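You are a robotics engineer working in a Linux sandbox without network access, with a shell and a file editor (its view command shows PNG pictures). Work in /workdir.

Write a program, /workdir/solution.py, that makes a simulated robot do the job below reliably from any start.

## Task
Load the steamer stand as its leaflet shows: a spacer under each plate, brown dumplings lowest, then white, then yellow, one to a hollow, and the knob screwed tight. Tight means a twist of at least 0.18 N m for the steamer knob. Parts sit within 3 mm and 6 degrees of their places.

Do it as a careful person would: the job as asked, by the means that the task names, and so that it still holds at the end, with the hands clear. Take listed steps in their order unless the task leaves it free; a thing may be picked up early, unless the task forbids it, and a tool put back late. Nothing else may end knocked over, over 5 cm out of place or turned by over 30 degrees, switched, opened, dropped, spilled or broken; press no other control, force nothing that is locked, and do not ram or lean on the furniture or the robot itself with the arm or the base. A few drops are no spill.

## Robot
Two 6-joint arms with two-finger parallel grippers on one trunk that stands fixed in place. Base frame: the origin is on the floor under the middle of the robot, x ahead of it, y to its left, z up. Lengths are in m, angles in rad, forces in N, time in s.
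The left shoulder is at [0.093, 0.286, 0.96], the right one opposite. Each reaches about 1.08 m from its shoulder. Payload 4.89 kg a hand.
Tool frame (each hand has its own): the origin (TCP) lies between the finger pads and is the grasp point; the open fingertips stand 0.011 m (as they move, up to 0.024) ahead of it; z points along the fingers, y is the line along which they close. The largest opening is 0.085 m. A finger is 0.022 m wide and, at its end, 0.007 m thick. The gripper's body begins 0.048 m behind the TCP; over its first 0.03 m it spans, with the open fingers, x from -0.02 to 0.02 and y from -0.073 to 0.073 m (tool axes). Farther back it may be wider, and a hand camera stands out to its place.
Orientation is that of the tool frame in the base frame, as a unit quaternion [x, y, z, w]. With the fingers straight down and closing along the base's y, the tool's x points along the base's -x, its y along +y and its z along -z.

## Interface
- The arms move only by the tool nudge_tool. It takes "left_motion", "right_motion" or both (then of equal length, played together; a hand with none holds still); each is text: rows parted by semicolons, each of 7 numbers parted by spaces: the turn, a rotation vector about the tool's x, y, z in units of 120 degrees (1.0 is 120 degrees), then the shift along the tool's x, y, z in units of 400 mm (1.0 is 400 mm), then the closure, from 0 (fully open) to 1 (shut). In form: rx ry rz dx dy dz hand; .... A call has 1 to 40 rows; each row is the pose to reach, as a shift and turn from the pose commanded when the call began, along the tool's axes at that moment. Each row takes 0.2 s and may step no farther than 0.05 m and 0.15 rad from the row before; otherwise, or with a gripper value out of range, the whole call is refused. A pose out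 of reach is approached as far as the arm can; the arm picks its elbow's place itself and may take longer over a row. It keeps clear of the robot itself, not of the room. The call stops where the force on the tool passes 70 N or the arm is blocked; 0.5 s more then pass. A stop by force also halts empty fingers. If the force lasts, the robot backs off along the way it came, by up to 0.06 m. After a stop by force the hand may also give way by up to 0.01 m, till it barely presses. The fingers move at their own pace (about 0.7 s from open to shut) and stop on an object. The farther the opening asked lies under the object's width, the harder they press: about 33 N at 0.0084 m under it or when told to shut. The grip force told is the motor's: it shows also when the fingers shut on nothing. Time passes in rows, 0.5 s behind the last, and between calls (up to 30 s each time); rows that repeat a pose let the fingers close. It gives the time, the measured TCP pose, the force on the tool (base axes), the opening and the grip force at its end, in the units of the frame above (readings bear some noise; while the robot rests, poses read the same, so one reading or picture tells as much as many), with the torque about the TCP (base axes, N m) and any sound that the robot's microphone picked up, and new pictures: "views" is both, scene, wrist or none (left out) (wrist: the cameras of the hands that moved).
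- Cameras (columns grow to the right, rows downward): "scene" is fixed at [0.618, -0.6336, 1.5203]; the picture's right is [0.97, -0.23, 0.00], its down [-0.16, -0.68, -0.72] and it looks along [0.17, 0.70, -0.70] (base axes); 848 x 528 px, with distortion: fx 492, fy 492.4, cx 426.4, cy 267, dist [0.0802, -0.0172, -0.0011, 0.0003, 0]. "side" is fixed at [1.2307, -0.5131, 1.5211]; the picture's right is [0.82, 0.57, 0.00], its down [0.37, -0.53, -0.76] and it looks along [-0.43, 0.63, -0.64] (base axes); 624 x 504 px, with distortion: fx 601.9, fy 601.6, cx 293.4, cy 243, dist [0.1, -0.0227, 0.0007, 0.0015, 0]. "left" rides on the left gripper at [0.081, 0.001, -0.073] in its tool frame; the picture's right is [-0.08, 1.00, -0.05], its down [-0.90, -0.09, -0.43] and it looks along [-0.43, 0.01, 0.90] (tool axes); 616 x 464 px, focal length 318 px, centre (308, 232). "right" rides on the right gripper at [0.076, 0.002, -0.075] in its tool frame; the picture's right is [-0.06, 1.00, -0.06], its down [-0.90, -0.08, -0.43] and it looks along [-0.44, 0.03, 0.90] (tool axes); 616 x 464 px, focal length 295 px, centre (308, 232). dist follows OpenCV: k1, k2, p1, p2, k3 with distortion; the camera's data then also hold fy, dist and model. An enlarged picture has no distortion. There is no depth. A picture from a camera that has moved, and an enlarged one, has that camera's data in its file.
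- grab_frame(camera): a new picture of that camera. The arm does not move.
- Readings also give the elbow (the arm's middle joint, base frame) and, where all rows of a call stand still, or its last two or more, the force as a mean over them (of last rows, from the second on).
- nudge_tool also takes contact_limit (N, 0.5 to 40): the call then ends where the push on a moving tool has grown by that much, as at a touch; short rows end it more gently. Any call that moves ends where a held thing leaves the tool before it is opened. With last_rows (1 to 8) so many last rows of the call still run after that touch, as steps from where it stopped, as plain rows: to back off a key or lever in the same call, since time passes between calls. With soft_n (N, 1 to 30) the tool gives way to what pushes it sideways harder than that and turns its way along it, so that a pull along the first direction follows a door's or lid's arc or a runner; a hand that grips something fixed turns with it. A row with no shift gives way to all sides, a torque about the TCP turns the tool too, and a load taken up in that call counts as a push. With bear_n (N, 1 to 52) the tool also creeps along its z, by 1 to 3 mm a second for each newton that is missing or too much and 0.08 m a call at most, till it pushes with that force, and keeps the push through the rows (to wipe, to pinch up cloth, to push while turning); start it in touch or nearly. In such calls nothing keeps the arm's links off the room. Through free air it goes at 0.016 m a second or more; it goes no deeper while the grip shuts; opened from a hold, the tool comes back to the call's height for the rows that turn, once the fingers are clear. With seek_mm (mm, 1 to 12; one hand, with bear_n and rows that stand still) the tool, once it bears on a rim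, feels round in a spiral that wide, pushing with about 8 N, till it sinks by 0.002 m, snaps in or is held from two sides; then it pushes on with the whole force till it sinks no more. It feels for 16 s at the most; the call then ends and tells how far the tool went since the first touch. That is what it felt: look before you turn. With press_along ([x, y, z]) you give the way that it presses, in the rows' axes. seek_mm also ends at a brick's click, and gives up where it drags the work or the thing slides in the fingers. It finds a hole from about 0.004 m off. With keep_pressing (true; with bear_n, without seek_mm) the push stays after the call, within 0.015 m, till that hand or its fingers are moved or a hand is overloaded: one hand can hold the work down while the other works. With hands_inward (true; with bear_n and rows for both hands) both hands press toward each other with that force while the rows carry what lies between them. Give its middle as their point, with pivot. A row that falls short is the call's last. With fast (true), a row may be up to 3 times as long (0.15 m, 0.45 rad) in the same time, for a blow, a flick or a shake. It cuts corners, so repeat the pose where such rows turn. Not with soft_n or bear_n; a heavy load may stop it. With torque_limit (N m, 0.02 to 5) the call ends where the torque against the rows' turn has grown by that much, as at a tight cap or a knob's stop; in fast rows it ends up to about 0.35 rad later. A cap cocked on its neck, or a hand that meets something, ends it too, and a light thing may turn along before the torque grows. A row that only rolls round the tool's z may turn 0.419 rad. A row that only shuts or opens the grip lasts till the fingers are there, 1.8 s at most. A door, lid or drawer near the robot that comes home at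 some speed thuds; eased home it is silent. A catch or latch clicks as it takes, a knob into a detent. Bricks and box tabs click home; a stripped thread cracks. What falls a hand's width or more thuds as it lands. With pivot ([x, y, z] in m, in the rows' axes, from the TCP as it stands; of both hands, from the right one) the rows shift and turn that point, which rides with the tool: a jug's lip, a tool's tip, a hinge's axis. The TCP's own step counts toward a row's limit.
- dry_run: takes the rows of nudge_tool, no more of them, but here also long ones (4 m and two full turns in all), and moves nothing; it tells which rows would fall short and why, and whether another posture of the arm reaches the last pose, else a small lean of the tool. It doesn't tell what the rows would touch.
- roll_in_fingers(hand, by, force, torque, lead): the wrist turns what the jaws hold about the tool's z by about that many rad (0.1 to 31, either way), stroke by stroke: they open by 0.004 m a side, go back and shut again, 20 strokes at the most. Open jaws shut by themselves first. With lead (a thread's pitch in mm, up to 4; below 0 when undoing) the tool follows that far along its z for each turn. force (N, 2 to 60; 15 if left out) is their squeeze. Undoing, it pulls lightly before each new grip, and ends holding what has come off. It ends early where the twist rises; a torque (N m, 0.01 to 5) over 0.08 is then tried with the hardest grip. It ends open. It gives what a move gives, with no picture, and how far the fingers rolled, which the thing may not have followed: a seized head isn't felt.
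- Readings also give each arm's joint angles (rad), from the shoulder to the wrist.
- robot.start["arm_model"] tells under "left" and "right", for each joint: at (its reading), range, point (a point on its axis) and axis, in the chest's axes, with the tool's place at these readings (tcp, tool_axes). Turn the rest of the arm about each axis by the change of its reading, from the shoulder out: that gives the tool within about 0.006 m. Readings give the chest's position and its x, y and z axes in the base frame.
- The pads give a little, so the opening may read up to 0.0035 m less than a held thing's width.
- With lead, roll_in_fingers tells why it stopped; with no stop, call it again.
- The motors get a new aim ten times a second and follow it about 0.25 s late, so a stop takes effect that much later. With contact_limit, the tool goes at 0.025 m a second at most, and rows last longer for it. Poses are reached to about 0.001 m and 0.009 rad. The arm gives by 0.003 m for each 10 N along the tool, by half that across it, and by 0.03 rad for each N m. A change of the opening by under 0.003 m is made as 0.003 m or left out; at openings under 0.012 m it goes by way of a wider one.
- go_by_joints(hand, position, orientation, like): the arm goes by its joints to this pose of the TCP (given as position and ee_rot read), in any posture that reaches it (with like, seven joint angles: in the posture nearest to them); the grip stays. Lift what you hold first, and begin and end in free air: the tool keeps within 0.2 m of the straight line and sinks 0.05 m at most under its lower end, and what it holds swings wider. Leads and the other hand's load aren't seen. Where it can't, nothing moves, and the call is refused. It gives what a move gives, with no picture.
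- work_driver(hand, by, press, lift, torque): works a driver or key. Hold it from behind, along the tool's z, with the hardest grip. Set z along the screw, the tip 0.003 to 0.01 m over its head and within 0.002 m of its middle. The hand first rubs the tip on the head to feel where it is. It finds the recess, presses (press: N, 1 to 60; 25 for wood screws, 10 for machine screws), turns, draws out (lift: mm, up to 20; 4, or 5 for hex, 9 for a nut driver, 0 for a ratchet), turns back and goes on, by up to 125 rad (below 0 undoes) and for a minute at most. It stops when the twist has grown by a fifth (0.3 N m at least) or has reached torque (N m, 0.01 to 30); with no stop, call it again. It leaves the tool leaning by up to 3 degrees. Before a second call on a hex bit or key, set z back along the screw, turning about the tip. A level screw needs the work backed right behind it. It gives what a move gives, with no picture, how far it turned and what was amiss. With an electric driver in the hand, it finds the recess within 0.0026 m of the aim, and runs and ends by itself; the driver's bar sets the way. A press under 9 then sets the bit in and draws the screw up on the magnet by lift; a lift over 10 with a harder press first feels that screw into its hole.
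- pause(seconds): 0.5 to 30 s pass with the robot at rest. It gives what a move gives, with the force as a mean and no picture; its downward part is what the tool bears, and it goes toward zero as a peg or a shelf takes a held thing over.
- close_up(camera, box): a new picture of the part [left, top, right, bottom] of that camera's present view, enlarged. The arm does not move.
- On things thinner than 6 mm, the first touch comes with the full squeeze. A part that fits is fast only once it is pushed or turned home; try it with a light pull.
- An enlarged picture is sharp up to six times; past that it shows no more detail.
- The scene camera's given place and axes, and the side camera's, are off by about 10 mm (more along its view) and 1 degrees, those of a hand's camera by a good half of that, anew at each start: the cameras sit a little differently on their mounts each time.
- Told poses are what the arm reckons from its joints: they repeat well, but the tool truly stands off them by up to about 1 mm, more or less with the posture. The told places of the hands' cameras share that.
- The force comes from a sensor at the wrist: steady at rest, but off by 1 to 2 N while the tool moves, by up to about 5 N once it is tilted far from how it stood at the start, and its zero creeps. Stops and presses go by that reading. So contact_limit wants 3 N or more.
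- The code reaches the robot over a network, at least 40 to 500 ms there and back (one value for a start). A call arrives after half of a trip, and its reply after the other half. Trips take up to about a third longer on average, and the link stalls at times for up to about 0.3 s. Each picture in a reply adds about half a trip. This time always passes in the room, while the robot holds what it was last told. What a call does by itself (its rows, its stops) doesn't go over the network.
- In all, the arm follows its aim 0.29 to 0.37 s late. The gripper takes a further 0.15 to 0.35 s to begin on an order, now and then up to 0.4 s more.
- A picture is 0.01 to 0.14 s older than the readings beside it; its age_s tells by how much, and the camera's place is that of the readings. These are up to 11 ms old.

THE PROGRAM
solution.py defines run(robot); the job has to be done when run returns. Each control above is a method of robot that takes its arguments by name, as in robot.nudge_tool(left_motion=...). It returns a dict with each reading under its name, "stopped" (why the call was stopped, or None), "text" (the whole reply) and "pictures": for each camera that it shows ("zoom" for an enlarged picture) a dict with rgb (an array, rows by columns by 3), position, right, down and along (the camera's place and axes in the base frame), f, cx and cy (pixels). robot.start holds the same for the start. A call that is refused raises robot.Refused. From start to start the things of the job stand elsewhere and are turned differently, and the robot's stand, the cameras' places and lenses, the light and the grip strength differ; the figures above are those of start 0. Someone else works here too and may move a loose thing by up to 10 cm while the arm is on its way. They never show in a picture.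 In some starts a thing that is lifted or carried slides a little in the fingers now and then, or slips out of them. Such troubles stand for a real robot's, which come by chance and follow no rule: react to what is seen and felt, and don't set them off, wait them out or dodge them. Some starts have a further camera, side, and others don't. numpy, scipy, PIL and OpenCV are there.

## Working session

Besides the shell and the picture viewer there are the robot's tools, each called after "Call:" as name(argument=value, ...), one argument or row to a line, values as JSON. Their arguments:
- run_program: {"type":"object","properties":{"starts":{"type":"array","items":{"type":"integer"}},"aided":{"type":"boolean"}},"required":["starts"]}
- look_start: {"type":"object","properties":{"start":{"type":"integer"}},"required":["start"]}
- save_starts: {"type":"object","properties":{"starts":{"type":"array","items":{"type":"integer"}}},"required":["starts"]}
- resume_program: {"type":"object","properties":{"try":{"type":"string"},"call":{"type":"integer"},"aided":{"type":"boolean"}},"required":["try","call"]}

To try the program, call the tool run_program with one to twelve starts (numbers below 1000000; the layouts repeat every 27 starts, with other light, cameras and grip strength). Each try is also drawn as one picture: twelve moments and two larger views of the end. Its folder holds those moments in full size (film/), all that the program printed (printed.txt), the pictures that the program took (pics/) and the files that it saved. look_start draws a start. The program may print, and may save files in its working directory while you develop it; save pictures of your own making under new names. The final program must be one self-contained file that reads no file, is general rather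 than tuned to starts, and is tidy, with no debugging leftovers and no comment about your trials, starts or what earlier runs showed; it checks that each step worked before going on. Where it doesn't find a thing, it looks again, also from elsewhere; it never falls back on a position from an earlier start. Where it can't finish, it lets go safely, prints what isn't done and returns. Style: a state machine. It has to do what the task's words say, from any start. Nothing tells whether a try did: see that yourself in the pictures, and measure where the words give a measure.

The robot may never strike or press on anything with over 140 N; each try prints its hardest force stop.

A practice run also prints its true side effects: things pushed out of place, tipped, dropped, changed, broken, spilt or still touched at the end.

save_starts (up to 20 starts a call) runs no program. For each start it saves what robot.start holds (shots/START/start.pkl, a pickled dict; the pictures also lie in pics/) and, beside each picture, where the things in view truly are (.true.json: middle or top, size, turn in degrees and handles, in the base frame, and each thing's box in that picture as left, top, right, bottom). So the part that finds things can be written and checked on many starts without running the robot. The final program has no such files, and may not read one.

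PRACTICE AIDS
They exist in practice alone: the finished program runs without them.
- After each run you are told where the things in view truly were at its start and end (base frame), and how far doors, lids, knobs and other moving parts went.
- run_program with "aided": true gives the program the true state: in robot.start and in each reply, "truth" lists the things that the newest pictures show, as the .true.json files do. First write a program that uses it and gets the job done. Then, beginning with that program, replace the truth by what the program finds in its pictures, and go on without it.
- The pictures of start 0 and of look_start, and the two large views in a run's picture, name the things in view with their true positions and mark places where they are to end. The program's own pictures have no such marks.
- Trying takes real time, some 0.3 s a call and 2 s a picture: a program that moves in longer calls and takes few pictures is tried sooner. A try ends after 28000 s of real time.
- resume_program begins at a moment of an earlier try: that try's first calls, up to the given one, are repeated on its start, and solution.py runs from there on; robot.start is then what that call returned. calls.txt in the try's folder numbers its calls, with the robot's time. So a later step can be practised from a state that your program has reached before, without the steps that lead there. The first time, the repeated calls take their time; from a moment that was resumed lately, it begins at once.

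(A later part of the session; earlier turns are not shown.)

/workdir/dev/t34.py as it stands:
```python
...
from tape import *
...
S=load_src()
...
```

```bash
cd /workdir/dev && cat src/50_plan.py src/20_cal.py
```

```text
# ---------------------------------------------------------------- planning

HOVER = 0.06
ELBOW_ROOM = 0.07
FINGER_PLAY = 5 * MM
HOLLOW_DEPTH = 9.4 * MM
ANY_LEAN = np.array([0, 15, -15, 28, -28, 36, -37, 45, -45, -52, -58]) * DEG


@dataclasses.dataclass
class Errand:
    """One arm takes a thing to one of the seats, which are on the stand if it loads, else on the table."""
    arm: Arm
    thing: Thing
    pick: Pose
    seats: list
    loads: bool


def loading_leans(shape):
    """The leans of the hand against the thing's axis at which it can be loaded, best first."""
    if shape.soft:
        return np.array([0, 8, -8, 16, -16, 24, -24, 32]) * DEG
    return np.array([0] if shape is KNOB else [38, 35, 43]) * DEG


def grips(thing, leans):
    """Poses of the tool on the thing, each with a name for its kind and a cost.

    The leans count from the thing's axis, or from the vertical if it lies.
    """
    bite = 9 * MM

    def pinching(point, axes):
        return Pose(point - axes[:, 2] * (fingertip(thing.width) - bite), axes)

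    if thing.lies:
        for skew in np.arange(0, 360, 22.5 if thing.shape.soft else 180) * DEG:
            yaw = bearing(thing.pose.axis) + skew
            across = heading(yaw + 90 * DEG)
            centre = thing.waist + across * (thing.span(across).mean() - thing.waist @ across)
            for lean, rise in itertools.product(leans, np.array([0, 3, 6]) * MM):
                yield (pinching(centre + rise * UP, attitude(yaw, lean)), (thing, lean, skew, rise),
                       2 * rise / MM + 40 * abs(np.sin(skew)))
        return
    for lean, (rank, height) in itertools.product(leans, enumerate(thing.shape.grips * thing.scale)):
        corner = 0.011 * abs(np.sin(lean))
        tips = max(height, corner + 2.5 * MM) if thing.shape.soft else height + corner
        grip = pinching(UP * (tips + bite * np.cos(lean)), attitude(0, lean))
        for pose in thing.spins(2 * np.pi, (15 if thing.shape.soft else 10) * DEG):
            yield pose @ grip, (lean, height), (15 if thing.shape.soft else 6) * abs(lean - leans[0]) + 8 * rank


class Planner:
    """Chooses grips, places and routes at which the arms keep clear of everything known."""

    def __init__(self, body, bench):
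        self.body, self.bench = body, bench

    def clearances(self, balls, things):
        """How far the balls keep from the ground and from each thing near them, as they come from above."""
        points, radii, bench = balls[:, :3], balls[:, 3], self.bench
        ground = bench.table + np.minimum(bench.relief[bench.grid.index(points)], 0.32)
        gaps = [np.min(points[:, 2] - radii - ground)]
        middles = np.reshape([thing.middle for thing in things], (-1, 3))
        for thing, middle, distances in zip(things, middles, cdist(middles[:, :2], points[:, :2])):
            near = np.maximum(distances, points[:, 2] - middle[2]) - radii < thing.extent + 0.02
            if near.any():
                passing = np.maximum(points[near], (-np.inf, -np.inf, thing.waist[2]))
                gaps.append(np.min(thing.distance(passing) - radii[near]))
        return np.array(gaps)

    def strain(self, arm, pose, thing, things, rise=HOVER):
        """The cost of having the hand at this pose, opened round the thing; infinite where it cannot be."""
        if pose.axis[2] > -0.5 or not (arm.reaches(pose) and arm.reaches(pose.shifted(rise * UP))):
            return np.inf
        gap = thing.width + 2 * FINGER_PLAY
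        ahead = pose.shifted(pose.axis * (fingertip(thing.width) - fingertip(gap)))
        gaps = self.clearances(arm.balls(ahead, gap), things) / MM
        if gaps.min() < 0.5:
            return np.inf
        yaw = bearing(-pose.axes[:, 0])
        return np.sum(np.maximum(8 - gaps, 0) ** 2) / 6 + 1.2 * abs(wrap(yaw - arm.azimuth(pose)))

    def picks(self, arm, thing, leans, things):
        """The grips that the arm can take: (cost, pose, kind of grip)."""
        if norm(level(thing.middle - arm.base)) < 1.12:
            for pose, kind, cost in grips(thing, leans):
                cost += self.strain(arm, pose, thing, things)
                if cost < np.inf:
                    yield cost, pose, kind

    def set_down(self, errand, hold, target):
        """The tool's pose that has the held thing at the target pose, and the pose it comes down from."""
        thing, pose = errand.thing.at_pose(target), target @ hold.inverse()
        floor = thing.lowest + (errand.loads and thing.shape.soft) * HOLLOW_DEPTH * thing.scale
        tips = pose.map(np.array([(side * 0.011, 0, fingertip(thing.width)) for side in (1, -1)]))
        pose = pose.shifted(UP * max(floor + 1.5 * MM - tips[:, 2].min(), 0.4 * MM))
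        over_rod = errand.loads and not thing.shape.soft
        return pose, pose.shifted(UP * (self.bench.stand.top[2] + 8 * MM - target.at[2] if over_rod else 0.04))

    def placing(self, errand, hold):
        """The best pose for the held thing on one of its seats, with its cost.

        A plate goes in line with the one below, and a thing that is set aside goes upright, as far as the hand can.
        """
        thing, crown = errand.thing, self.bench.crown
        things, best = self.bench.things(without=[thing]), (np.inf, None)
        if errand.loads:
            level_axes = crown.pose.righted().axes
            choices = ([(level_axes, 90, 0), (level_axes, 10, 20)] if thing.shape is crown.shape
                       else [(level_axes, 15, 0)])
        else:
            choices = [(turn(-np.sign(hold.axis[0]) * tilt * DEG * hold.axes[1]), 15, tilt)
                       for tilt in (0, 12, 25, 40, 60, 75, 88, 105) if thing.shape.radius < 0.03 or not tilt]
            choices += [((errand.pick @ hold).axes, 15, 120)]
        for axes, step, extra in choices:
            resting = Pose(-UP * thing.at_pose(Pose(np.zeros(3), axes)).lowest, axes)
            for seat, spin in itertools.product(errand.seats, np.arange(0, 360, step) * DEG):
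                target = Pose(seat, turn(spin * UP)) @ resting
                pose, above = self.set_down(errand, hold, target)
                cost = extra + self.strain(errand.arm, pose, thing, things, above.at[2] + 0.02 - pose.at[2])
                if cost < best[0]:
                    best = cost, target
            if best[1]:
                break
        return best

    def errand(self, candidates, seats, loads):
        """The cheapest way to take one of the things to one of the seats, or None."""
        options = []
        for arm, thing in itertools.product(self.body.arms, candidates):
            leans = loading_leans(thing.shape) if loads else ANY_LEAN
            stretch = 12 * norm(level(thing.middle - arm.base))
            options += [(cost + stretch, kind, Errand(arm, thing, pose, seats, loads))
                        for cost, pose, kind in self.picks(arm, thing, leans, self.bench.things(without=[thing]))]
        least, best, placings = np.inf, None, {}
        for cost, kind, errand in sorted(options, key=lambda option: option[0]):
            if cost >= least:
                break
            key = errand.arm, errand.pick if errand.thing.shape is PLATE and loads else kind
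            if key not in placings:
                placings[key] = self.placing(errand, errand.pick.inverse() @ errand.thing.pose)[0]
            if cost + placings[key] < least:
                least, best = cost + placings[key], errand
        return best

    def free_spots(self, radius, things):
        """Places on the bare table with that much room about them."""
        bench = self.bench
        spots = np.array([(x, y, bench.table) for x in np.arange(0.5, 1, 0.015) for y in np.arange(-0.6, 0.5, 0.015)])
        free = bench.room[bench.grid.index(spots)] > radius
        for thing in things:
            free &= norm(level(spots - thing.middle)) > radius + thing.radius + 0.06 * (thing.shape is STAND)
        return spots[free]

    def can_pick(self, arm, thing, things):
        return any(True for _ in self.picks(arm, thing, loading_leans(thing.shape), things))

    def loaded_stand(self, spot):
        """The stand and its highest plate, as they will be at that spot."""
        scale = self.bench.scale
        top_seat = spot + UP * scale * (COLLAR_HEIGHT + 3 * SPACER.height + 2 * PLATE.height)
        return [Thing(STAND, Pose(spot), scale), Thing(PLATE, Pose(top_seat), scale)]

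    def stand_errand(self):
        """Moves the stand, or clears its place, if the arms can load it elsewhere with less handling; else None."""
        bench, stand, arms = self.bench, self.bench.stand, self.body.arms
        room = PLATE.radius * bench.scale + 0.012

        def awkwardness(arm, thing):
            plumb = thing.shape not in (SPACER, PLATE)
            if norm(level(thing.middle - arm.base)) > (0.99 if plumb else 1.05):
                return np.ones(len(spots))
            return np.interp(norm(level(spots - arm.base)), (0.84, 0.89) if plumb else (0.88, 1.06), (0, 1))

        def in_the_way(thing):
            return elsewhere & (norm(level(spots - thing.middle)) < room + thing.radius)

        def hemmed_in(thing, k):
            things = bench.things(without=[stand, thing]) + self.loaded_stand(spots[k])
            return not in_the_way(thing)[k] and not any(self.can_pick(arm, thing, things) for arm in arms)

        spots = np.vstack([stand.pose.at, self.free_spots(room, [t for t in bench.loose if t.shape is PLATE])])
        elsewhere = np.arange(len(spots)) > 0
        reach = np.min([norm(level(spots - arm.base)) for arm in arms], 0)
        costs = 50 * (reach > 0.865) + 2 * norm(spots - spots[0]) + 0.6 * elsewhere
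        for thing in bench.loose:
            costs += np.maximum(np.min([awkwardness(arm, thing) for arm in arms], 0), in_the_way(thing))
        options = [(costs[k] + sum((4 if thing.shape.soft else 1) * hemmed_in(thing, k) for thing in bench.loose), k)
                   for k in spread_out(spots, costs, 0.04, 10)]
        for _, k in sorted(options):
            hindrances = [thing for thing in bench.loose if in_the_way(thing)[k] or (not k and hemmed_in(thing, k))]
            if hindrances or not k:
                errand = next(filter(None, (self.aside_errand(thing, spots[k]) for thing in hindrances)), None)
            else:
                errand = self.errand([stand], [spots[k]], loads=False)
            if errand or not k:
                return errand
        return None

    def aside_errand(self, thing, stand_spot, shunned=()):
        """Sets the thing down, away from the shunned ones, where it can be taken for a stand at that spot.

        Returns None if that cannot be done.
        """
        arms, things = self.body.arms, self.bench.things(without=[thing]) + self.loaded_stand(stand_spot)
        loader = min(arms, key=lambda arm: norm(stand_spot - arm.base))
        spots = self.free_spots(thing.radius + 0.025, things)
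        for other in shunned:
            spots = spots[norm(level(spots - other.middle)) > thing.radius + ELBOW_ROOM + 0.01]
        costs = norm(spots - thing.middle) + sum(
            (8 if arm is loader else 2) * np.maximum(norm(level(spots - arm.base)) - 0.86, 0) for arm in arms)
        for k in spread_out(spots, costs, 0.05, 12):
            if self.can_pick(loader, thing.at_pose(Pose(spots[k])), things):
                errand = self.errand([thing], [spots[k]], loads=False)
                if errand:
                    return errand
        return None

    def next_errand(self):
        """Loads the next thing, or else stands it up, brings it into reach or takes a neighbour out of its way."""
        bench, shape = self.bench, self.bench.still_to_load()[0]
        strays = [thing for thing in bench.loose if bench.is_on_stand(thing)]
        candidates = strays[:1] or [thing for thing in bench.loose if thing.shape is shape]
        if not candidates:
            raise Setback(f"no loose {shape.name} is seen")
        ready = [thing for thing in candidates if thing.shape is shape and not thing.lies]
        by_way_of_table = len(strays) > (0 if shape is WHITE else 1)
        errand = None if by_way_of_table else self.errand(ready, bench.seats(), loads=True)
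        for thing in candidates:
            errand = errand or self.aside_errand(thing, bench.stand.pose.at)
        gaps = {thing: min(norm(level(thing.middle - wanted.middle)) for wanted in candidates) - thing.radius
                for thing in bench.loose if thing not in candidates}
        for thing in sorted(gaps, key=gaps.get):
            if gaps[thing] < ELBOW_ROOM:
                errand = errand or self.aside_errand(thing, bench.stand.pose.at, candidates)
        if not errand:
            raise Setback(f"no arm can take a {candidates[0].shape.name}")
        return errand

    def viewpoints(self, arm, thing):
        """Poses of the hand from which its camera sees the thing closely and at a slant, from several sides."""
        poses = []
        for yaw in bearing(thing.middle - arm.base) + np.array([-130, -65, 0, 65, 130]) * DEG:
            for height in np.arange(0.08, 0.3, 0.025):
                lean = np.arctan2(0.075, height) - 24 * DEG
                pose = arm.within_reach(Pose(thing.middle + height * UP - 0.075 * heading(yaw), attitude(yaw, lean)))
                if self.clearances(arm.balls(pose, FULL_GAP), self.bench.things()).min() > 0.018:
                    poses.append(pose)
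                    break
        return poses

    def route(self, arm, goal, load=None, without=()):
        """Waypoints to the goal at the least height that is clear; load is the held thing in the tool's frame."""
        start, things = arm.pose(), self.bench.things(without)
        cargo = load.hull() if load else np.zeros((0, 3))

        def clear(pose):
            balls = np.r_[arm.balls(pose, max(arm.gap(), arm.opening)), np.c_[pose.map(cargo), np.zeros(len(cargo))]]
            return self.clearances(balls, things).min() > 15 * MM

        for height in max(start.at[2], goal.at[2]) + np.arange(0, 0.32, 0.016):
            ends = start.at_height(height), goal.at_height(height)
            if height > self.bench.table + 0.33 or all(map(clear, arm.path(ends, 0.02, ends[0]))):
                break
        return [ends[0], ends[0], ends[1], ends[1], goal]


def spread_out(spots, costs, apart, count):
    """The indices of the cheapest spots that lie at least so far apart."""
    chosen = []
    for k in np.argsort(costs):
        if len(chosen) < count and all(norm(spots[k] - spots[other]) > apart for other in chosen):
            chosen.append(k)
    return chosen

# ---------------------------------------------------------------- calibration on the table's grain

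class Grid:
    """A raster over the ground within the arms' reach: columns along x, rows along y."""
    LOW, HIGH = np.array([0.42, -0.95]), np.array([1.3, 0.95])

    def __init__(self, cell):
        self.cell = cell
        self.size = tuple(int(n) for n in np.round((self.HIGH - self.LOW) / cell))
        self.to_ground = np.array([[cell, 0, self.LOW[0]], [0, cell, self.LOW[1]], [0, 0, 1]])

    def places(self):
        return np.stack(np.meshgrid(*map(np.arange, self.size)), -1) * self.cell + self.LOW

    def index(self, points):
        cells = np.round((points[..., :2] - self.LOW) / self.cell).astype(int)
        cells = np.clip(cells, 0, np.array(self.size) - 1)
        return cells[..., 1], cells[..., 0]

    def from_above(self, picture, layer, z):
        """A layer of a picture as it would lie on the level z; zero where it is not seen."""
        matrix = picture.homography(z) @ self.to_ground
        flat = cv2.warpPerspective(layer.astype(np.float32), matrix, self.size,
                                   flags=cv2.INTER_LINEAR | cv2.WARP_INVERSE_MAP)
        columns, rows = np.arange(self.size[0]), np.arange(self.size[1])[:, None]
        flat[matrix[2, 0] * columns + matrix[2, 1] * rows + matrix[2, 2] < 0.02] = 0
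        return flat


def pixel_grid(picture):
    return np.stack(np.meshgrid(*map(np.arange, picture.rgb.shape[1::-1])), -1)


def table_mask(picture, z):
    """The pixels that have the hue which is most common before the robot."""
    logs = np.log(cv2.GaussianBlur(picture.rgb.astype(np.float32), (0, 0), 1.5) + 6)
    hue = logs[..., 1:] - logs[..., :1]
    ground = picture.on_level(pixel_grid(picture), z)
    ahead = (ground[..., 0] > 0.6) & (ground[..., 0] < 1.05) & (np.abs(ground[..., 1]) < 0.6)
    counts, edges, _ = np.histogram2d(*hue[ahead].T, 100, [[-1, 1], [-1, 1]])
    peak = np.unravel_index(cv2.GaussianBlur(counts, (0, 0), 1.5).argmax(), counts.shape)
    return norm(hue - (edges[list(peak)] + 0.01)) < 0.1


def table_grain(picture, grid, z):
    """The table's fine mottle from above, and where it is seen."""
    near = norm(picture.on_level(pixel_grid(picture), z) - picture.pose.at) < 0.7
    mask = cv2.erode((table_mask(picture, z) & near).astype(np.uint8), np.ones((7, 7)), borderValue=0)
    seen = (grid.from_above(picture, mask, z) > 0.99).astype(np.float32)
    flat = grid.from_above(picture, np.log(picture.rgb.mean(2) + 6), z) * seen
    fine, coarse = (cv2.GaussianBlur(flat, (0, 0), s) / (cv2.GaussianBlur(seen, (0, 0), s) + 1e-6)
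                    for s in (1.2, 5))
    return np.clip(fine - coarse, -0.04, 0.04) * seen, seen


def table_height_by_parallax(first, second, guess):
    """The table's height from two pictures taken a level shift apart."""
    grid = Grid(1.5 * MM)
    spectra = [np.fft.rfft2(table_grain(picture, grid, guess)[0]) for picture in (first, second)]
    match = np.fft.irfft2(spectra[1] * spectra[0].conj(), grid.size[::-1])
    match = ndimage.maximum_filter(match, 5, mode="wrap")
    eye, shift = first.pose.at[2], (second.pose.at - first.pose.at)[:2]
    heights = guess + np.arange(-0.15, 0.15, MM)
    cells = np.round(np.outer((guess - heights) / (eye - heights), shift) / grid.cell).astype(int)
    scores = match[cells[:, 1], cells[:, 0]]
    return np.median(heights[scores == scores.max()])


def match_grain(pictures, z, search):
    """Pixels that show the same spot of the table: (picture, picture, pixels, pixels) for each pair."""
    grid, half = Grid(MM), 24
    grains = [table_grain(picture, grid, z) for picture in pictures]
    whole = [cv2.blur(seen, (2 * half, 2 * half))[::40, ::40] > 0.9 for _, seen in grains]
    pairs = []
    for i, j in itertools.combinations(range(len(pictures)), 2):
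        spots, wide, found = np.argwhere(whole[i] & whole[j]) * 40, half + search, []
        spots = spots[np.all((spots >= wide) & (spots < np.array(grid.size[::-1]) - wide), 1)]
        for v, u in spots[::len(spots) // 40 + 1]:
            score = cv2.matchTemplate(grains[j][0][v - wide:v + wide + 1, u - wide:u + wide + 1],
                                      grains[i][0][v - half:v + half + 1, u - half:u + half + 1],
                                      cv2.TM_CCOEFF_NORMED)
            _, best, _, (a, b) = cv2.minMaxLoc(score)
            if best > 0.4 and 0 < min(a, b) and max(a, b) < 2 * search:
                found.append((u, v, u + a - search + peak_offset(*score[b, a - 1:a + 2]),
                              v + b - search + peak_offset(*score[b - 1:b + 2, a])))
        if len(found) > 3:
            found = np.array(found)
            pairs.append((i, j, *(apply_homography(pictures[k].homography(z) @ grid.to_ground, cells)
                                  for k, cells in ((i, found[:, :2]), (j, found[:, 2:])))))
    return pairs


def peak_offset(before, peak, after):
    return 0.5 * (before - after) / np.minimum(before - 2 * peak + after, -1e-9)


def calibrate(arms, pictures, z):
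    """Fits the cameras' mounts and the joints' zeros; returns the table's height and the misfit."""
    arm_spread = np.r_[6 * MM, 6 * MM, 10 * MM, [0.012] * 3, [0.002] * 5]
    picture_spread = np.r_[[0.15 * MM] * 3, [0.0004] * 3]

    def adopt(values):
        for arm, errors in zip(arms, values[1:23].reshape(2, 11) * arm_spread):
            arm.mount_error, arm.joint_errors = Pose(errors[:3], turn(errors[3:6])), errors[6:]
        for picture in pictures:
            picture.correct()
        return z + values[0] * 0.03

    def spots(values):
        """Where the matched pixels fall on the table, as seen in the first and the second picture."""
        height = adopt(values)
        back = np.linalg.inv([picture.homography(height, picture.pose @ Pose(jitter[:3], turn(jitter[3:])))
                              for picture, jitter in zip(pictures, values[23:].reshape(-1, 6) * picture_spread)])
        mapped = np.einsum("snij,snj->sni", back[source][..., :2], pixels) + back[source][..., 2]
        return mapped[..., :2] / mapped[..., 2:]

    def misses(values):
        return np.subtract(*spots(values))

    def slopes(values):
        matrix, steps = np.zeros((source.shape[1], 2, len(values))), 1e-3 * np.eye(len(values))
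        present, rows = spots(values), np.arange(source.shape[1])
        for k in range(23):
            matrix[:, :, k] = np.subtract(*(spots(values + steps[k]) - present))
        for k in range(23, 29):
            first, second = spots(values + steps[k::6].sum(0)) - present
            matrix[rows, :, k + 6 * source[0]], matrix[rows, :, k + 6 * source[1]] = first, -second
        return matrix / 1e-3

    values = np.zeros(23 + 6 * len(pictures))
    for search, tolerances in ((30, (30, 10, 3, 1)), (5, (1, 0.5, 0.3, 0.3))):
        pairs = match_grain(pictures, adopt(values), search)
        if len(pairs) < len(pictures):
            raise Setback("the table's grain is not seen in enough pictures")
        source = np.concatenate([np.full((len(a), 2), (i, j)) for i, j, a, _ in pairs]).T
        pixels = np.concatenate([np.stack(pair[2:]) for pair in pairs], 1)
        for tolerance in np.array(tolerances) * MM:
            miss = misses(values)
            weights = 1 / np.hypot(tolerance, norm(miss))[:, None]
            matrix = (slopes(values) * weights[..., None]).reshape(-1, len(values))
            values -= np.linalg.solve(matrix.T @ matrix + np.eye(len(values)),
                                      matrix.T @ (miss * weights).ravel() + values)
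    misfit = np.median(norm(misses(values)))
    for arm in arms:
        mounts = [p.told_tool.inverse() @ p.told for p in pictures if p.arm is arm]
        arm.mount = Pose(np.mean([m.at for m in mounts], 0),
                         Rotation.from_matrix([m.axes for m in mounts]).mean().as_matrix()) @ arm.mount_error
    return adopt(values), misfit
```

```bash
cd /workdir/dev && cat hook.py hook2.py; cat sm.py; cat lg.py; cat t34.py; ls /workdir; ls /workdir/runs 2>/dev/null | tail -20; df -h /workdir | tail -1; free -m
```

```text
# ======================= dev hook
import pickle as _pk, time as _time, sys as _sys
np.set_printoptions(precision=4, suppress=True, linewidth=200)
_LOG=open('log.txt','w')
def log(*a):
    print(*a,file=_LOG); _LOG.flush()
class Tap:
    """records every call and reply"""
    def __init__(s,r):
        s._r=r; s.start=r.start; s.Refused=r.Refused; s._f=open('tape.pkl','wb'); s.n=0; s.truth=r.start.get('truth'); s._dump('start',{},r.start)
    def _dump(s,name,kw,rep):
        rep=dict(rep)
        if rep.get('pictures'): rep['pictures']={k:{a:b for a,b in p.items() if a!='rgb'} for k,p in rep['pictures'].items()}
        _pk.dump((s.n,name,kw,rep),s._f); s._f.flush()
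    def __getattr__(s,name):
        def f(**kw):
            rep=getattr(s._r,name)(**kw); s.n+=1; s._dump(name,kw,rep)
            if rep.get('truth'): s.truth=rep['truth']
            extra=[x[:150] for x in rep['text'].split('\n') if not x.startswith(('left_','right_','time_s','chest','left joints','right joints','taken')) and 'times; it has' not in x]
            if extra: log('   #%d %s t=%s:'%(s.n,name,rep.get('time_s')),' | '.join(x.split('; the commanded')[0] for x in extra))
            return rep
        return f

import traceback as _tb
_NAMES={'steamer stand':STAND,'spacer tube':SPACER,'steamer plate':PLATE,'jaggery dumpling':BROWN,'rice dumpling':WHITE,'saffron dumpling':YELLOW,'steamer knob':KNOB}
_G={'state':'','k':0}
def _overlay(p,things,others,size=308):
    c=p.project(np.mean([t.middle for t in things],0)); r=min(max(max(t.extent for t in things)*p.pixels_per_metre(things[0].middle)*1.5,4),310); k=size/(2*r); o=np.clip(c,[r,min(r,232)],[616-r,max(464-r,232)])-r
    im=cv2.warpAffine(np.ascontiguousarray(p.rgb[...,::-1]),np.array([[k,0,-k*o[0]],[0,k,-k*o[1]]]),(size,size),flags=cv2.INTER_LINEAR)
    im=(255*(im/255.)**0.8).astype(np.uint8)
    for t in things:
        P,N=t.outline(p); v=visible(P,p,list(things)+list(others))
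        for u in (p.project(P[v])-o)*k: cv2.circle(im,tuple(int(x) for x in np.round(u*16)),14,(255,255,0),-1,cv2.LINE_AA,4)
    return im
def _vs_truth(t):
    c=[x for x in (_G['tap'].truth or []) if _NAMES.get(x['name']) is t.shape]
    if not c: return ''
    x=min(c,key=lambda x:norm(np.array(x['centre'])-t.middle)); d=(t.middle-x['centre'])*1e3
    return 'truth: d=%s tilt=%s'%(np.round(d,1),x.get('tilt')) if norm(d)<40 else ''
_fit0=Fit.__init__
def _fit(self,things,pictures,rows,others=(),*a,**kw):
    _fit0(self,things,pictures,rows,others,*a,**kw); _G['k']+=1; t=self.thing
    log('  fit%d %s%s q=%.2f at %s moved %s tilt %.1f'%(_G['k'],t.shape.name[:6],'+%d'%(len(things)-1) if len(things)>1 else '',self.quality,np.round(t.middle,4),np.round((t.middle-things[0].middle)*1e3,1),t.pose.tilt/DEG),_vs_truth(t))
    if pictures: cv2.imwrite('f%03d_%s_%s.jpg'%(_G['k'],_G['state'],t.shape.name[:5]),np.hstack([_overlay(p,self.things,others) for p in pictures[:2]]))
    ser=lambda L:[(x.shape.name,x.pose.at,x.pose.axes,x.scale) for x in L]
    _pk.dump(dict(k=_G['k'],state=_G['state'],things=ser(things),others=ser(others),rows=rows,pics=[p.n for p in pictures],out=ser(self.things),q=self.quality,truth=_G['tap'].truth),_G['fits']); _G['fits'].flush()
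Fit.__init__=_fit
_pic0=Picture.__init__
def _pic(self,*a): _pic0(self,*a); self.n=_G['tap'].n
Picture.__init__=_pic
def _wrap(name):
    f=getattr(Job,name)
    def g(self):
        _G['state']=name; t=_time.process_time(); log('%s  #%d t=%s'%(name.upper(),_G['tap'].n,self.body.readings['time_s']))
        try: r=f(self)
        except Exception as e: log('  !!',repr(e) if isinstance(e,Setback) else _tb.format_exc()); raise
        finally:
            if name in('calibrate','survey') and self.bench:
                b=self.bench; _pk.dump(dict(table=b.table,scale=b.scale,relief=np.float16(b.relief),room=np.float16(b.room),n=len(b.stack),things=[(x.shape.name,x.pose.at,x.pose.axes,x.scale) for x in b.things()],arms=[(a.mount_error.at,a.mount_error.axes,a.joint_errors,a.mount.at,a.mount.axes,a.table_colour) for a in self.body.arms]),open('bench%04d.pkl'%_G['tap'].n,'wb'))
        e=self.errand
        if name=='plan' and e: log('  ',e.arm.name,e.thing.shape.name,np.round(e.thing.middle,3),'att',np.round(attitude_angles(e.pick.axes)/DEG),'load' if e.loads else 'aside %s'%np.round(e.seats[0],3),'cpu %.1f'%(_time.process_time()-t))
        if name in('grasp','carry','lower'): log('   gap %.1f squeeze %.1f force %s att %s'%(e.arm.gap()*1e3,e.arm.squeeze(),e.arm.reading('ft_force'),np.round(attitude_angles(e.arm.pose().axes)/DEG,1)))
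        if name=='lower': log('   placed off by',np.round(((e.arm.pose()@self.hold).at-self.target.at)*1e3,2),'aim',np.round(((e.arm.aim()@self.hold).at-self.target.at)*1e3,2))
        return r
    setattr(Job,name,g)
for _s in State:
    if _s is not State.DONE: _wrap(_s.name.lower())
_DROPS={}
def _carry(self,f=Job.carry):
    e=self.errand; k=(e.thing.shape.name[0],len(self.bench.stack))
    if e.loads and k[1] in _DROPS:
        h=_DROPS.pop(k[1]); arm=e.arm; log('  INJECTED DROP',k,h)
        if h<0: self.travel(arm,arm.aim().at_height(self.bench.crown.top[2]-h+0.03).shifted(level(self.bench.stand.middle-e.thing.middle)+(0.02,-0.045,0)))
        else: arm.move(arm.aim().shifted(UP*(h-0.025)))
        arm.move(arm.aim().turned(turn(arm.aim().axes[:,1]*-0.5),arm.aim().at))
        arm.move(arm.aim().shifted((-0.01,0.01,0.01)),opening=e.thing.width+0.006,step=0.005); self.measure_hold()
    return f(self)
Job.carry=_carry
_OFFS={}
def _lower(self,f=Job.lower):
    if self.errand.loads and len(self.bench.stack) in _OFFS:
        self.target=self.target.shifted(_OFFS.pop(len(self.bench.stack))); log('  INJECTED OFFSET')
    return f(self)
Job.lower=_lower
def _scr(self,guess,pictures,f=Bench.scrutinise):
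    q,t=f(self,guess,pictures); log('  scrutinised',t.shape.name,'q%.2f'%q,len(pictures),'pics tilt %.0f'%(t.pose.tilt/DEG),_vs_truth(t)); return q,t
Bench.scrutinise=_scr
def run(robot):
    _G['tap']=Tap(robot); _G['fits']=open('fits.pkl','wb')
    try: Job(_G['tap']).run()
    except Exception as e: log(_tb.format_exc()); print('CRASH',repr(e))
# one-paragraph summary of each run's log
import sys,glob,re
for d in [x for a in sys.argv[1:] for x in sorted(glob.glob('/workdir/runs/'+a))]:
    out=[]; st=''
    for l in open(d+'/log.txt'):
        m=re.match(r'([A-Z_]+)  #(\d+) t=(.*)',l)
        if m:
            st,n,t=m.groups()
            if st in('SURVEY','EXAMINE','PUT_BACK','SCREW','TIGHTEN','WITHDRAW'): out.append(st[:3]+('#'+n if st!='EXAMINE' else ''))
        m=re.match(r'   (left|right) (\w+).*att \[(.*?)\] (load|aside)',l)
        if m: out.append(m[1][0].upper()+m[2][:2]+('>' if m[4]=='aside' else ''))
        if '!!' in l: out.append('!!#%s '%n+l.strip()[12:-2])
        if 'INJECTED' in l: out.append('DROP')
        if 'went since' in l: out.append('seek')
        if 'torque grew' in l: out.append('tq')
        if 'Error' in l: out.append(l.strip())
    print(d.split('/')[-1],'t='+t,' '.join(out))
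import sys,glob,re
d=glob.glob('/workdir/runs/'+sys.argv[1])[0]; a,b=int(sys.argv[2]),int(sys.argv[3]); pat=sys.argv[4] if len(sys.argv)>4 else ''; n=0
for l in open(d+'/log.txt'):
    m=re.match(r'([A-Z_]+)  #(\d+)',l)
    if m: n=int(m[2])
    if a<=n<=b and (m or re.search(pat,l)): print(re.sub(' +',' ',l.rstrip())[:190])
# memory of the first survey
from tape import *
import resource,time
S=load_src()
d=glob.glob('/workdir/runs/'+sys.argv[1])[0]; body,P,T=offline(S,d); pics=[P[n]() for n in sorted(P)[:22]]; m('pics')
z=np.mean([S.table_height_by_parallax(pics[k],pics[k+2],0.76) for k in(0,1)]); m('parallax')
z,e=S.calibrate(body.arms,pics,z); m('cal %.4f %.5f'%(z,e))
B=S.Bench(z); O=S.Overview(pics,z); m('overview'); B.find_stand(O); m('stand'); D=O.rough_dumplings(B.scale)
for a in body.arms: a.table_colour=O.table_colour(a); a.tones=O.tones_seen(a,D)
m('tones'); B.survey(O); m('survey %d'%len(B.loose))
__pycache__
dev
pics
runs
shots
solution.py
start0
033_start31
033_start32
034_start28
034_start29
035_start42
035_start43
035_start44
036_start42
037_start45
037_start46
037_start47
037_start48
037_start49
037_start50
037_start51
037_start52
037_start53
037_start54
037_start55
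037_start56
/dev/vda        252G  9.8G   72G  13% /
               total        used        free      shared  buff/cache   available
Mem:            3984         341        3455          13         445        3643
Swap:              0           0           0
```

```bash
cd /workdir/dev && cp -r src src_bak4 && cat tape.py && python t34.py 037_start45
```

```text
from common import *
import types,sys
def load_src(parts=None):
    m=types.ModuleType('sol'); sys.modules['sol']=m
    for f in sorted(glob.glob('/workdir/dev/src/*.py')):
        exec(compile(open(f).read(),f,'exec'),m.__dict__)
    return m
def read_tape(d):
    T=[];f=open(d+'/tape.pkl','rb')
    while True:
        try: T.append(pickle.load(f))
        except Exception: break
    files=sorted((x for x in glob.glob(d+'/pics/*.png') if not os.path.basename(x).startswith('000_')),key=lambda x:int(os.path.basename(x).split('_')[0]))
    k=0
    for n,name,kw,rep in T:
        for c,p in (rep.get('pictures') or {}).items():
            if name=='start': p['file']=f'{d}/pics/000_{c}.png'
            else:
                while k<len(files) and not files[k].endswith(f'_{c}.png'): k+=1
                p['file']=files[k] if k<len(files) else None;k+=1
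    return T
def withrgb(p): return dict(p,rgb=cv2.imread(p['file'])[...,::-1])
def offline(S,d):
    """body + list of (n, Picture maker)"""
    T=read_tape(d); st=dict(T[0][3]); st['pictures']={c:withrgb(p) for c,p in st['pictures'].items()}
    body=S.Body(types.SimpleNamespace(start=st)); P={}; rd=st
    for n,name,kw,rep in T[1:]:
        if 'left_position' in rep: rd=rep
        if rep.get('pictures') and 'camera' in kw:
            def mk(rd=rd,kw=kw,rep=rep):
                body.readings=rd; p=S.Picture(getattr(body,kw['camera']),withrgb(list(rep['pictures'].values())[0])); p.truth=rep.get('truth'); return p
            P[n]=mk
    return body,P,T
def calibrated(S,d):
    body,P,T=offline(S,d); pics=[P[n]() for n in sorted(P)[:16]]; c=f'/workdir/dev/cache/{os.path.basename(d)}.pkl'
    if not os.path.exists(c):
        z=np.mean([S.table_height_by_parallax(pics[k],pics[k+2],0.77) for k in(0,1)]); z,e=S.calibrate(body.arms,pics,z)
        pickle.dump((z,[(a.mount_error,a.joint_errors,a.mount) for a in body.arms]),open(c,'wb'))
    z,A=pickle.load(open(c,'rb'))
    for a,v in zip(body.arms,A): a.mount_error,a.joint_errors,a.mount=v
    for p in pics: p.correct()
    return body,pics,z,P,T
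NAMES={'steamer stand':'STAND','spacer tube':'SPACER','steamer plate':'PLATE','jaggery dumpling':'BROWN','rice dumpling':'WHITE','saffron dumpling':'YELLOW','steamer knob':'KNOB'}
def true_things(S,tr,k=None):
    k=k or [t for t in tr if t['name']=='steamer stand'][0]['size'][2]/0.1907
    return [S.Thing(getattr(S,NAMES[t['name']]),S.Pose([*t['centre'][:2],t['foot_top_z'][0]],S.turn(S.UP*t['yaw']*S.DEG)),k) for t in tr if t['name'] in NAMES]
def overlay(S,p,things,others=(),crop=None,size=300,text=None):
    im=np.ascontiguousarray(p.rgb[...,::-1]); o=np.zeros(2); k=1
    if crop:
        c=p.project(things[0].middle); r=max(things[0].extent*p.pixels_per_metre(things[0].middle)*crop,4); k=size/(2*r); o=c-r
        im=cv2.warpAffine(im,np.array([[k,0,-k*o[0]],[0,k,-k*o[1]]]),(size,size),flags=cv2.INTER_CUBIC)
    im=gam(im,0.8)
    for t in things:
        P,N=t.outline(p); v=S.visible(P,p,list(things)+list(others))
        for u in (p.project(P[v])-o)*k: cv2.circle(im,tuple(int(x) for x in np.round(u*16)),20,(255,255,0),-1,cv2.LINE_AA,4)
    if text: cv2.putText(im,text,(4,24 if not crop else 16),0,0.8 if not crop else 0.5,(0,255,255),2 if not crop else 1)
    return im
def read_pk(f):
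    f=open(f,'rb'); L=[]
    while True:
        try: L.append(pickle.load(f))
        except Exception: return L
class Run:
    def __init__(s,S,d):
        s.S=S; s.d=d=glob.glob('/workdir/runs/'+d)[0] if not d.startswith('/') else d; s.body,s.P,s.T=offline(S,d); s.SH={x.name:x for x in (S.STAND,S.SPACER,S.PLATE,S.KNOB,*S.DUMPLINGS)}
        s.b=b=pickle.load(open(sorted(glob.glob(d+'/bench*.pkl'))[0],'rb'))
        for a,v in zip(s.body.arms,b['arms']): a.mount_error,a.joint_errors,a.mount,a.table_colour=S.Pose(*v[:2]),v[2],S.Pose(*v[3:5]),v[5]
        s.fits={f['k']:f for f in read_pk(d+'/fits.pkl')}; s.name=d.split('start')[-1]
    def things(s,L): return [s.S.Thing(s.SH[n],s.S.Pose(a,x),k) for n,a,x,k in L]
    def pics(s,L): return [s.P[n]() for n in L]
    def bench(s,i=0):
        S=s.S; b=pickle.load(open(sorted(glob.glob(s.d+'/bench*.pkl'))[i],'rb')); B=S.Bench(b['table']); B.scale,B.relief,B.room,B.grid=b['scale'],np.float64(b['relief']),np.float64(b['room']),S.Grid(0.0015)
        L=s.things(b['things']); B.stack,B.loose=L[:b['n']],L[b['n']:]; return B
    def true(s,f,t):
        c=[x for x in (f['truth'] or []) if getattr(s.S,NAMES.get(x['name'],'UP')) is t.shape]
        x=min(c,key=lambda x:np.linalg.norm(x['centre']-t.middle),default=None)
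        return x if x and np.linalg.norm(x['centre']-t.middle)<0.03 else None
pics 160 MB peak 160 MB now 1s
parallax 203 MB peak 168 MB now 2s
cal 0.7496 0.00013 488 MB peak 167 MB now 9s
overview 488 MB peak 285 MB now 10s
stand 488 MB peak 348 MB now 15s
tones 488 MB peak 368 MB now 17s
survey 19 488 MB peak 410 MB now 31s
```

```bash
cd /workdir/dev && cat t35.py t38.py; python t35.py '037_start5[234]' | cut -c1-200 | head -50; python t38.py '03[57]*' | cut -c1-200
```

```text
# seating: placed-off and seen-off in the tool's level frame (x ahead, y closing), and true offset
from tape import *
import re
S=load_src(); rows=[]
for d in [x for a in sys.argv[1:] for x in sorted(glob.glob('/workdir/runs/'+a))]:
    L=open(d+'/log.txt').read()
    if 'INSPECT' not in L: continue
    F={f['k']:f for f in read_pk(d+'/fits.pkl')}
    for blk in L.split('\nPLAN')[1:]:
        m=re.search(r'(left|right) (\w+) dumpling.*load',blk); lo=re.search(r'LOWER  #(\d+).*?squeeze (\S+).*?att \[(.*?)\]\n   placed off by \[(.*?)\]',blk,re.S)
        if not(m and lo and 'INSPECT' in blk): continue
        att=np.array(lo[3].split(),float); off=np.array(lo[4].split(),float); R=S.turn(S.UP*att[0]*S.DEG)
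        fs=[F[int(k)] for k in re.findall(r'fit(\d+) '+m[2][:5],blk.split('INSPECT')[1])]; f=max(fs,key=lambda f:f['q'])
        seen=(f['out'][0][1]-f['things'][0][1])*1e3
        hs=[F[int(k)] for k in re.findall(r'fit(\d+) '+m[2][:5],blk.split('CARRY')[1].split('LOWER')[0])][-2:]
        h=[(x['out'][0][1]+x['out'][0][2][:,2]*0.012-x['things'][0][1]-x['things'][0][2][:,2]*0.012)*1e3@R for x in hs]
        rad=S.unit(S.level(f['things'][0][1]-f['others'][0][1]))@R
        print(d[-2:],lo[1].rjust(3),m[1][0],m[2][0],'lean%4.0f'%att[1],'rad%5.0f'%(S.bearing(rad)/S.DEG),'sq',lo[2],'hold',*['%5.1f'%v for v in h[1]],'placed',*['%5.1f'%v for v in off@R],'seen',*['%5.1f'%v for v in (seen@R)[:2]],'|%.1f'%S.norm(seen))
# final true offsets of the dumplings, from the last truth that lists them
from tape import *
for d in [x for a in sys.argv[1:] for x in sorted(glob.glob('/workdir/runs/'+a))]:
    T=read_pk(d+'/tape.pkl'); tr=[r['truth'] for n,_,_,r in T if r.get('truth')]; out={}
    for t in tr[-6:]:
        st=[x for x in t if 'stand' in x['name']]
        if not st: continue
        k=st[0]['size'][2]/0.1907
        for x in t:
            if 'dumpling' not in x['name']: continue
            P=[p for p in t if 'plate' in p['name'] and abs(p['foot_top_z'][0]+0.003-x['foot_top_z'][0])<0.01]
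            if not P: continue
            p=P[0]; o=min((np.hypot(*(np.array(x['centre'][:2])-p['centre'][:2]-0.0437*k*np.array([np.cos(a),np.sin(a)]))) for a in np.radians(p['yaw']+90*np.arange(4))))
            out.setdefault(id(t),[]).append('%s%.1f%s'%(x['name'][0],o*1e3,'t%d'%x['tilt'] if x['tilt'] else ''))
    print(d[-2:],*max(list(out.values())[::-1],key=len,default=[]))
52 177 r b lean   8 rad  135 sq 0.5 hold  -0.1   0.4  -0.1 placed   0.3  -0.3   1.6 seen   0.0   0.1 |0.1
52 206 r b lean   8 rad -135 sq 0.7 hold   0.1   0.3  -0.1 placed   0.1   0.0   1.6 seen   0.1   0.2 |0.3
52 234 r b lean   8 rad -135 sq 0.4 hold  -0.5   0.0   0.7 placed   0.1  -0.6   2.7 seen   0.1  -0.0 |0.1
52 262 r b lean  -0 rad   45 sq 1.0 hold  -0.4  -0.1   0.3 placed  -0.3   0.1   4.6 seen  -1.0   0.9 |1.3
52 339 r w lean  -0 rad   15 sq 1.3 hold   0.7   0.2  -0.8 placed  -0.4   0.2   1.7 seen  -0.5   0.1 |0.5
52 364 r w lean  -0 rad -150 sq 1.0 hold   0.7  -0.4  -0.3 placed  -0.2   0.2   1.9 seen  -0.0   0.0 |0.0
52 392 r w lean   0 rad  -45 sq 1.4 hold   0.4   0.4  -0.0 placed  -0.4  -0.1   2.3 seen  -0.1   0.0 |0.1
52 417 r w lean  -8 rad   45 sq 0.9 hold  -0.2  -0.2  -0.1 placed  -0.1  -0.2   4.9 seen   0.1  -0.6 |0.6
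52 494 r y lean   0 rad -150 sq 1.3 hold  -0.5  -0.3   0.2 placed  -0.7  -0.6   5.0 seen  -1.5  -0.2 |1.5
52 525 r y lean  -0 rad  -45 sq 1.4 hold  -0.8   0.1   0.4 placed   0.3  -0.2   5.3 seen  -0.4  -0.5 |0.7
52 554 r y lean   8 rad   15 sq 1.4 hold   1.5  -0.2  -1.9 placed  -0.3   0.1   6.3 seen  -1.1   0.3 |1.2
52 584 r y lean   8 rad  135 sq 1.2 hold  -0.7   0.2   0.1 placed   0.7   0.4   6.8 seen   0.3   0.6 |0.7
53 229 r b lean   8 rad  135 sq 1.0 hold  -0.0   0.0  -0.5 placed   0.7   0.2   5.3 seen   0.2  -0.4 |0.5
53 256 r b lean   8 rad -135 sq 0.1 hold   0.6   0.1   0.1 placed   0.1  -0.5   5.5 seen   0.4  -0.4 |0.6
53 285 l b lean   8 rad  135 sq 0.7 hold   0.3   0.0   0.1 placed  -0.7  -0.3   1.6 seen  -0.1  -0.3 |0.3
53 312 r b lean   8 rad -135 sq 0.6 hold  -0.4  -0.0   0.8 placed   0.2   0.1   1.3 seen   0.7   0.1 |0.7
53 392 r w lean  -0 rad  -30 sq 0.5 hold   2.4  -0.2  -1.6 placed  -0.3   0.6   2.2 seen   0.1   0.3 |0.3
53 421 r w lean   0 rad  150 sq 1.3 hold   0.7  -0.0  -0.2 placed  -0.0  -0.3   2.0 seen   0.2   0.2 |0.3
53 448 r w lean  -0 rad   45 sq 0.7 hold   0.0   0.2  -0.3 placed  -0.0   0.5   2.4 seen   0.3   0.4 |0.5
53 474 r w lean  -0 rad -135 sq 0.7 hold  -0.3   0.2   2.3 placed   0.5  -0.5   3.0 seen   0.3  -0.6 |0.7
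53 547 r y lean   0 rad  150 sq 1.3 hold  -0.6   0.2   0.6 placed   0.1   0.2   4.6 seen  -0.6   0.9 |1.0
53 576 r y lean   0 rad  -30 sq 1.0 hold   1.8   0.1  -1.3 placed  -0.4   0.2   4.7 seen  -0.0   0.4 |0.4
53 604 r y lean  -0 rad   45 sq 1.0 hold   1.8   0.2  -2.3 placed   0.4   0.1   5.0 seen   0.6  -0.1 |0.6
53 636 r y lean   0 rad -137 sq 1.3 hold  -0.1   0.1  -0.1 placed  -0.2  -0.3   4.7 seen  -0.2   0.6 |0.6
54 126 l b lean   8 rad  135 sq 0.8 hold  -0.7  -0.8   1.2 placed  -0.4  -0.2   5.0 seen  -0.5  -0.6 |0.7
54 156 l b lean  16 rad -120 sq 0.8 hold  -0.4  -0.5   0.6 placed   0.2   0.7   6.8 seen  -0.2  -0.9 |0.9
54 184 l b lean   0 rad  -45 sq 1.1 hold  -0.7  -0.7   2.1 placed  -0.8   0.2   5.4 seen  -0.0  -1.0 |1.0
54 210 l b lean  24 rad  120 sq 0.7 hold  -1.1  -0.8   1.1 placed   0.4  -0.4   4.1 seen   0.4  -0.9 |1.0
54 333 l w lean   8 rad  165 sq 0.6 hold   0.2  -0.3   1.0 placed  -1.3   0.3   2.9 seen  -1.3  -0.3 |1.4
54 364 l w lean  -0 rad  -15 sq 1.0 hold  -0.2  -0.7   0.7 placed   0.7   0.2   2.2 seen  -0.0  -1.6 |1.6
54 395 l w lean  -0 rad   45 sq 0.9 hold  -0.6  -0.9   1.1 placed  -0.0   0.0   3.1 seen  -0.4  -0.5 |0.7
54 421 l w lean  16 rad -135 sq 0.1 hold  -0.2  -0.8   0.6 placed  -0.9   0.5   5.6 seen  -1.8  -0.2 |1.8
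54 492 l y lean   0 rad  165 sq 0.5 hold  -0.9  -0.5   2.8 placed   0.8  -0.6   5.0 seen  -0.8   0.3 |0.9
54 522 l y lean   0 rad   45 sq 1.0 hold  -0.5  -1.0   1.7 placed   0.8  -0.3   4.8 seen   0.4  -2.0 |2.0
54 551 l y lean  16 rad  -15 sq 1.2 hold  -1.6  -0.7   1.2 placed   0.5  -0.6   8.2 seen  -1.0  -2.7 |2.9
42 j0.5 j0.5 j1.8 j1.1 r1.2 r1.7 r0.8 r0.3 s1.1
43 j1.0 j1.4 j2.0 j1.0 r0.6 r0.8 r0.7 r0.7 s2.0
44 j1.2 j2.3 j1.0 j1.0 r1.2 r1.0 r1.0 r0.2 s1.0
45 j1.0 j0.8 j1.3 j0.8 r0.8 r0.7 r0.8 r0.8 s1.4
46 j1.5 j1.4 j1.1 j1.1 r0.8 r1.5 r0.8 r1.5 s0.9
47 j0.2 j0.9 j1.2 j0.9 r0.8 r1.1 r0.2 r0.2 s0.2
48 j1.5 j0.5 j1.0 j1.2 r0.5 r1.2 r1.0 r1.0 s1.7
49 j290.4 j409.8 j323.0 j311.3 r465.3 r416.2 r372.2 r428.3 s475.0
50 j361.9 j323.7 j479.8 j383.9 r410.0 r493.0 r414.3 r398.7 s282.4
51 j0.7 j1.5 j1.5 j0.8 r0.7 r0.7 r0.7 r0.7 s385.1
52 j1.1 j0.8 j1.2 j0.3 r1.8 r2.6 r3.9 r2.5 s0.4
53 j0.4 j1.3 j0.9 j0.4 r0.4 r0.4 r0.9 r0.4 s1.2
54 j0.9 j1.5 j2.2 j0.7 r0.7 r1.7 r0.9 r2.3 s3.3
55 j275.1 j369.6 j399.8 j462.9 r298.8 r320.0 r425.0 r490.5 s365.4
56 j0.7 j1.0 j0.3 j0.7 r1.6 r1.3 r1.0 r1.2 s1.6
```

```bash
cd /workdir/dev && python t35.py '03[2-7]*' > /tmp/t35.txt; wc -l /tmp/t35.txt; cat > t40.py <<'E'
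import numpy as np,re,sys
R=[];N=[]
for l in open('/tmp/t35.txt'):
    p=l.split(); v=re.findall(r'-?\d+\.?\d*',' '.join(p[4:])); R.append([float(x) for x in v]); N.append((p[0],p[2],p[3]))
R=np.array(R); N=np.array(N); ok=R[:,11]<4; R=R[ok]; N=N[ok]
lean,rad,sq,hx,hy,hz,px,py,pz,sx,sy,_=R.T
mh=np.array([hy[(N[:,0]==a)&(N[:,1]==b)].mean() for a,b,_ in N])
v=np.radians(lean+47); hv=hx*np.cos(v)+hz*np.sin(v)
def reg(y,m,**X):
    A=np.c_[np.ones(m.sum()),np.array(list(X.values())).T[m]]; c=np.linalg.lstsq(A,y[m],rcond=None)[0]
    print('  n',m.sum(),'rms %.2f -> %.2f'%(np.sqrt(np.mean(y[m]**2)),np.std(y[m]-A@c)),'c %.2f'%c[0],*['%s %.2f'%(k,x) for k,x in zip(X,c[1:])])
for k in 'bwy':
    m=N[:,2]==k; print(k)
    reg(sy,m,hy=hy,py=py); reg(sy,m,mh=mh,py=py); reg(sx,m,hv=hv,hx=hx,px=px,lean=lean/10)
E
python t40.py
```

```text
171 /tmp/t35.txt
b
  n 67 rms 0.73 -> 0.69 c -0.02 hy 0.71 py 0.56
  n 67 rms 0.73 -> 0.68 c -0.01 mh 1.01 py 0.56
  n 67 rms 0.62 -> 0.49 c -0.21 hv 0.47 hx 0.42 px 0.58 lean 0.06
w
  n 60 rms 0.42 -> 0.31 c -0.01 hy 0.51 py 0.64
  n 60 rms 0.42 -> 0.28 c -0.01 mh 1.05 py 0.69
  n 60 rms 0.60 -> 0.36 c -0.20 hv -0.06 hx 0.27 px 0.90 lean -0.12
y
  n 43 rms 1.10 -> 1.00 c 0.10 hy 0.19 py 1.17
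  n 43 rms 1.10 -> 0.96 c 0.16 mh 1.69 py 0.91
  n 43 rms 0.74 -> 0.44 c -0.25 hv 0.13 hx 0.37 px 1.01 lean -0.37
```

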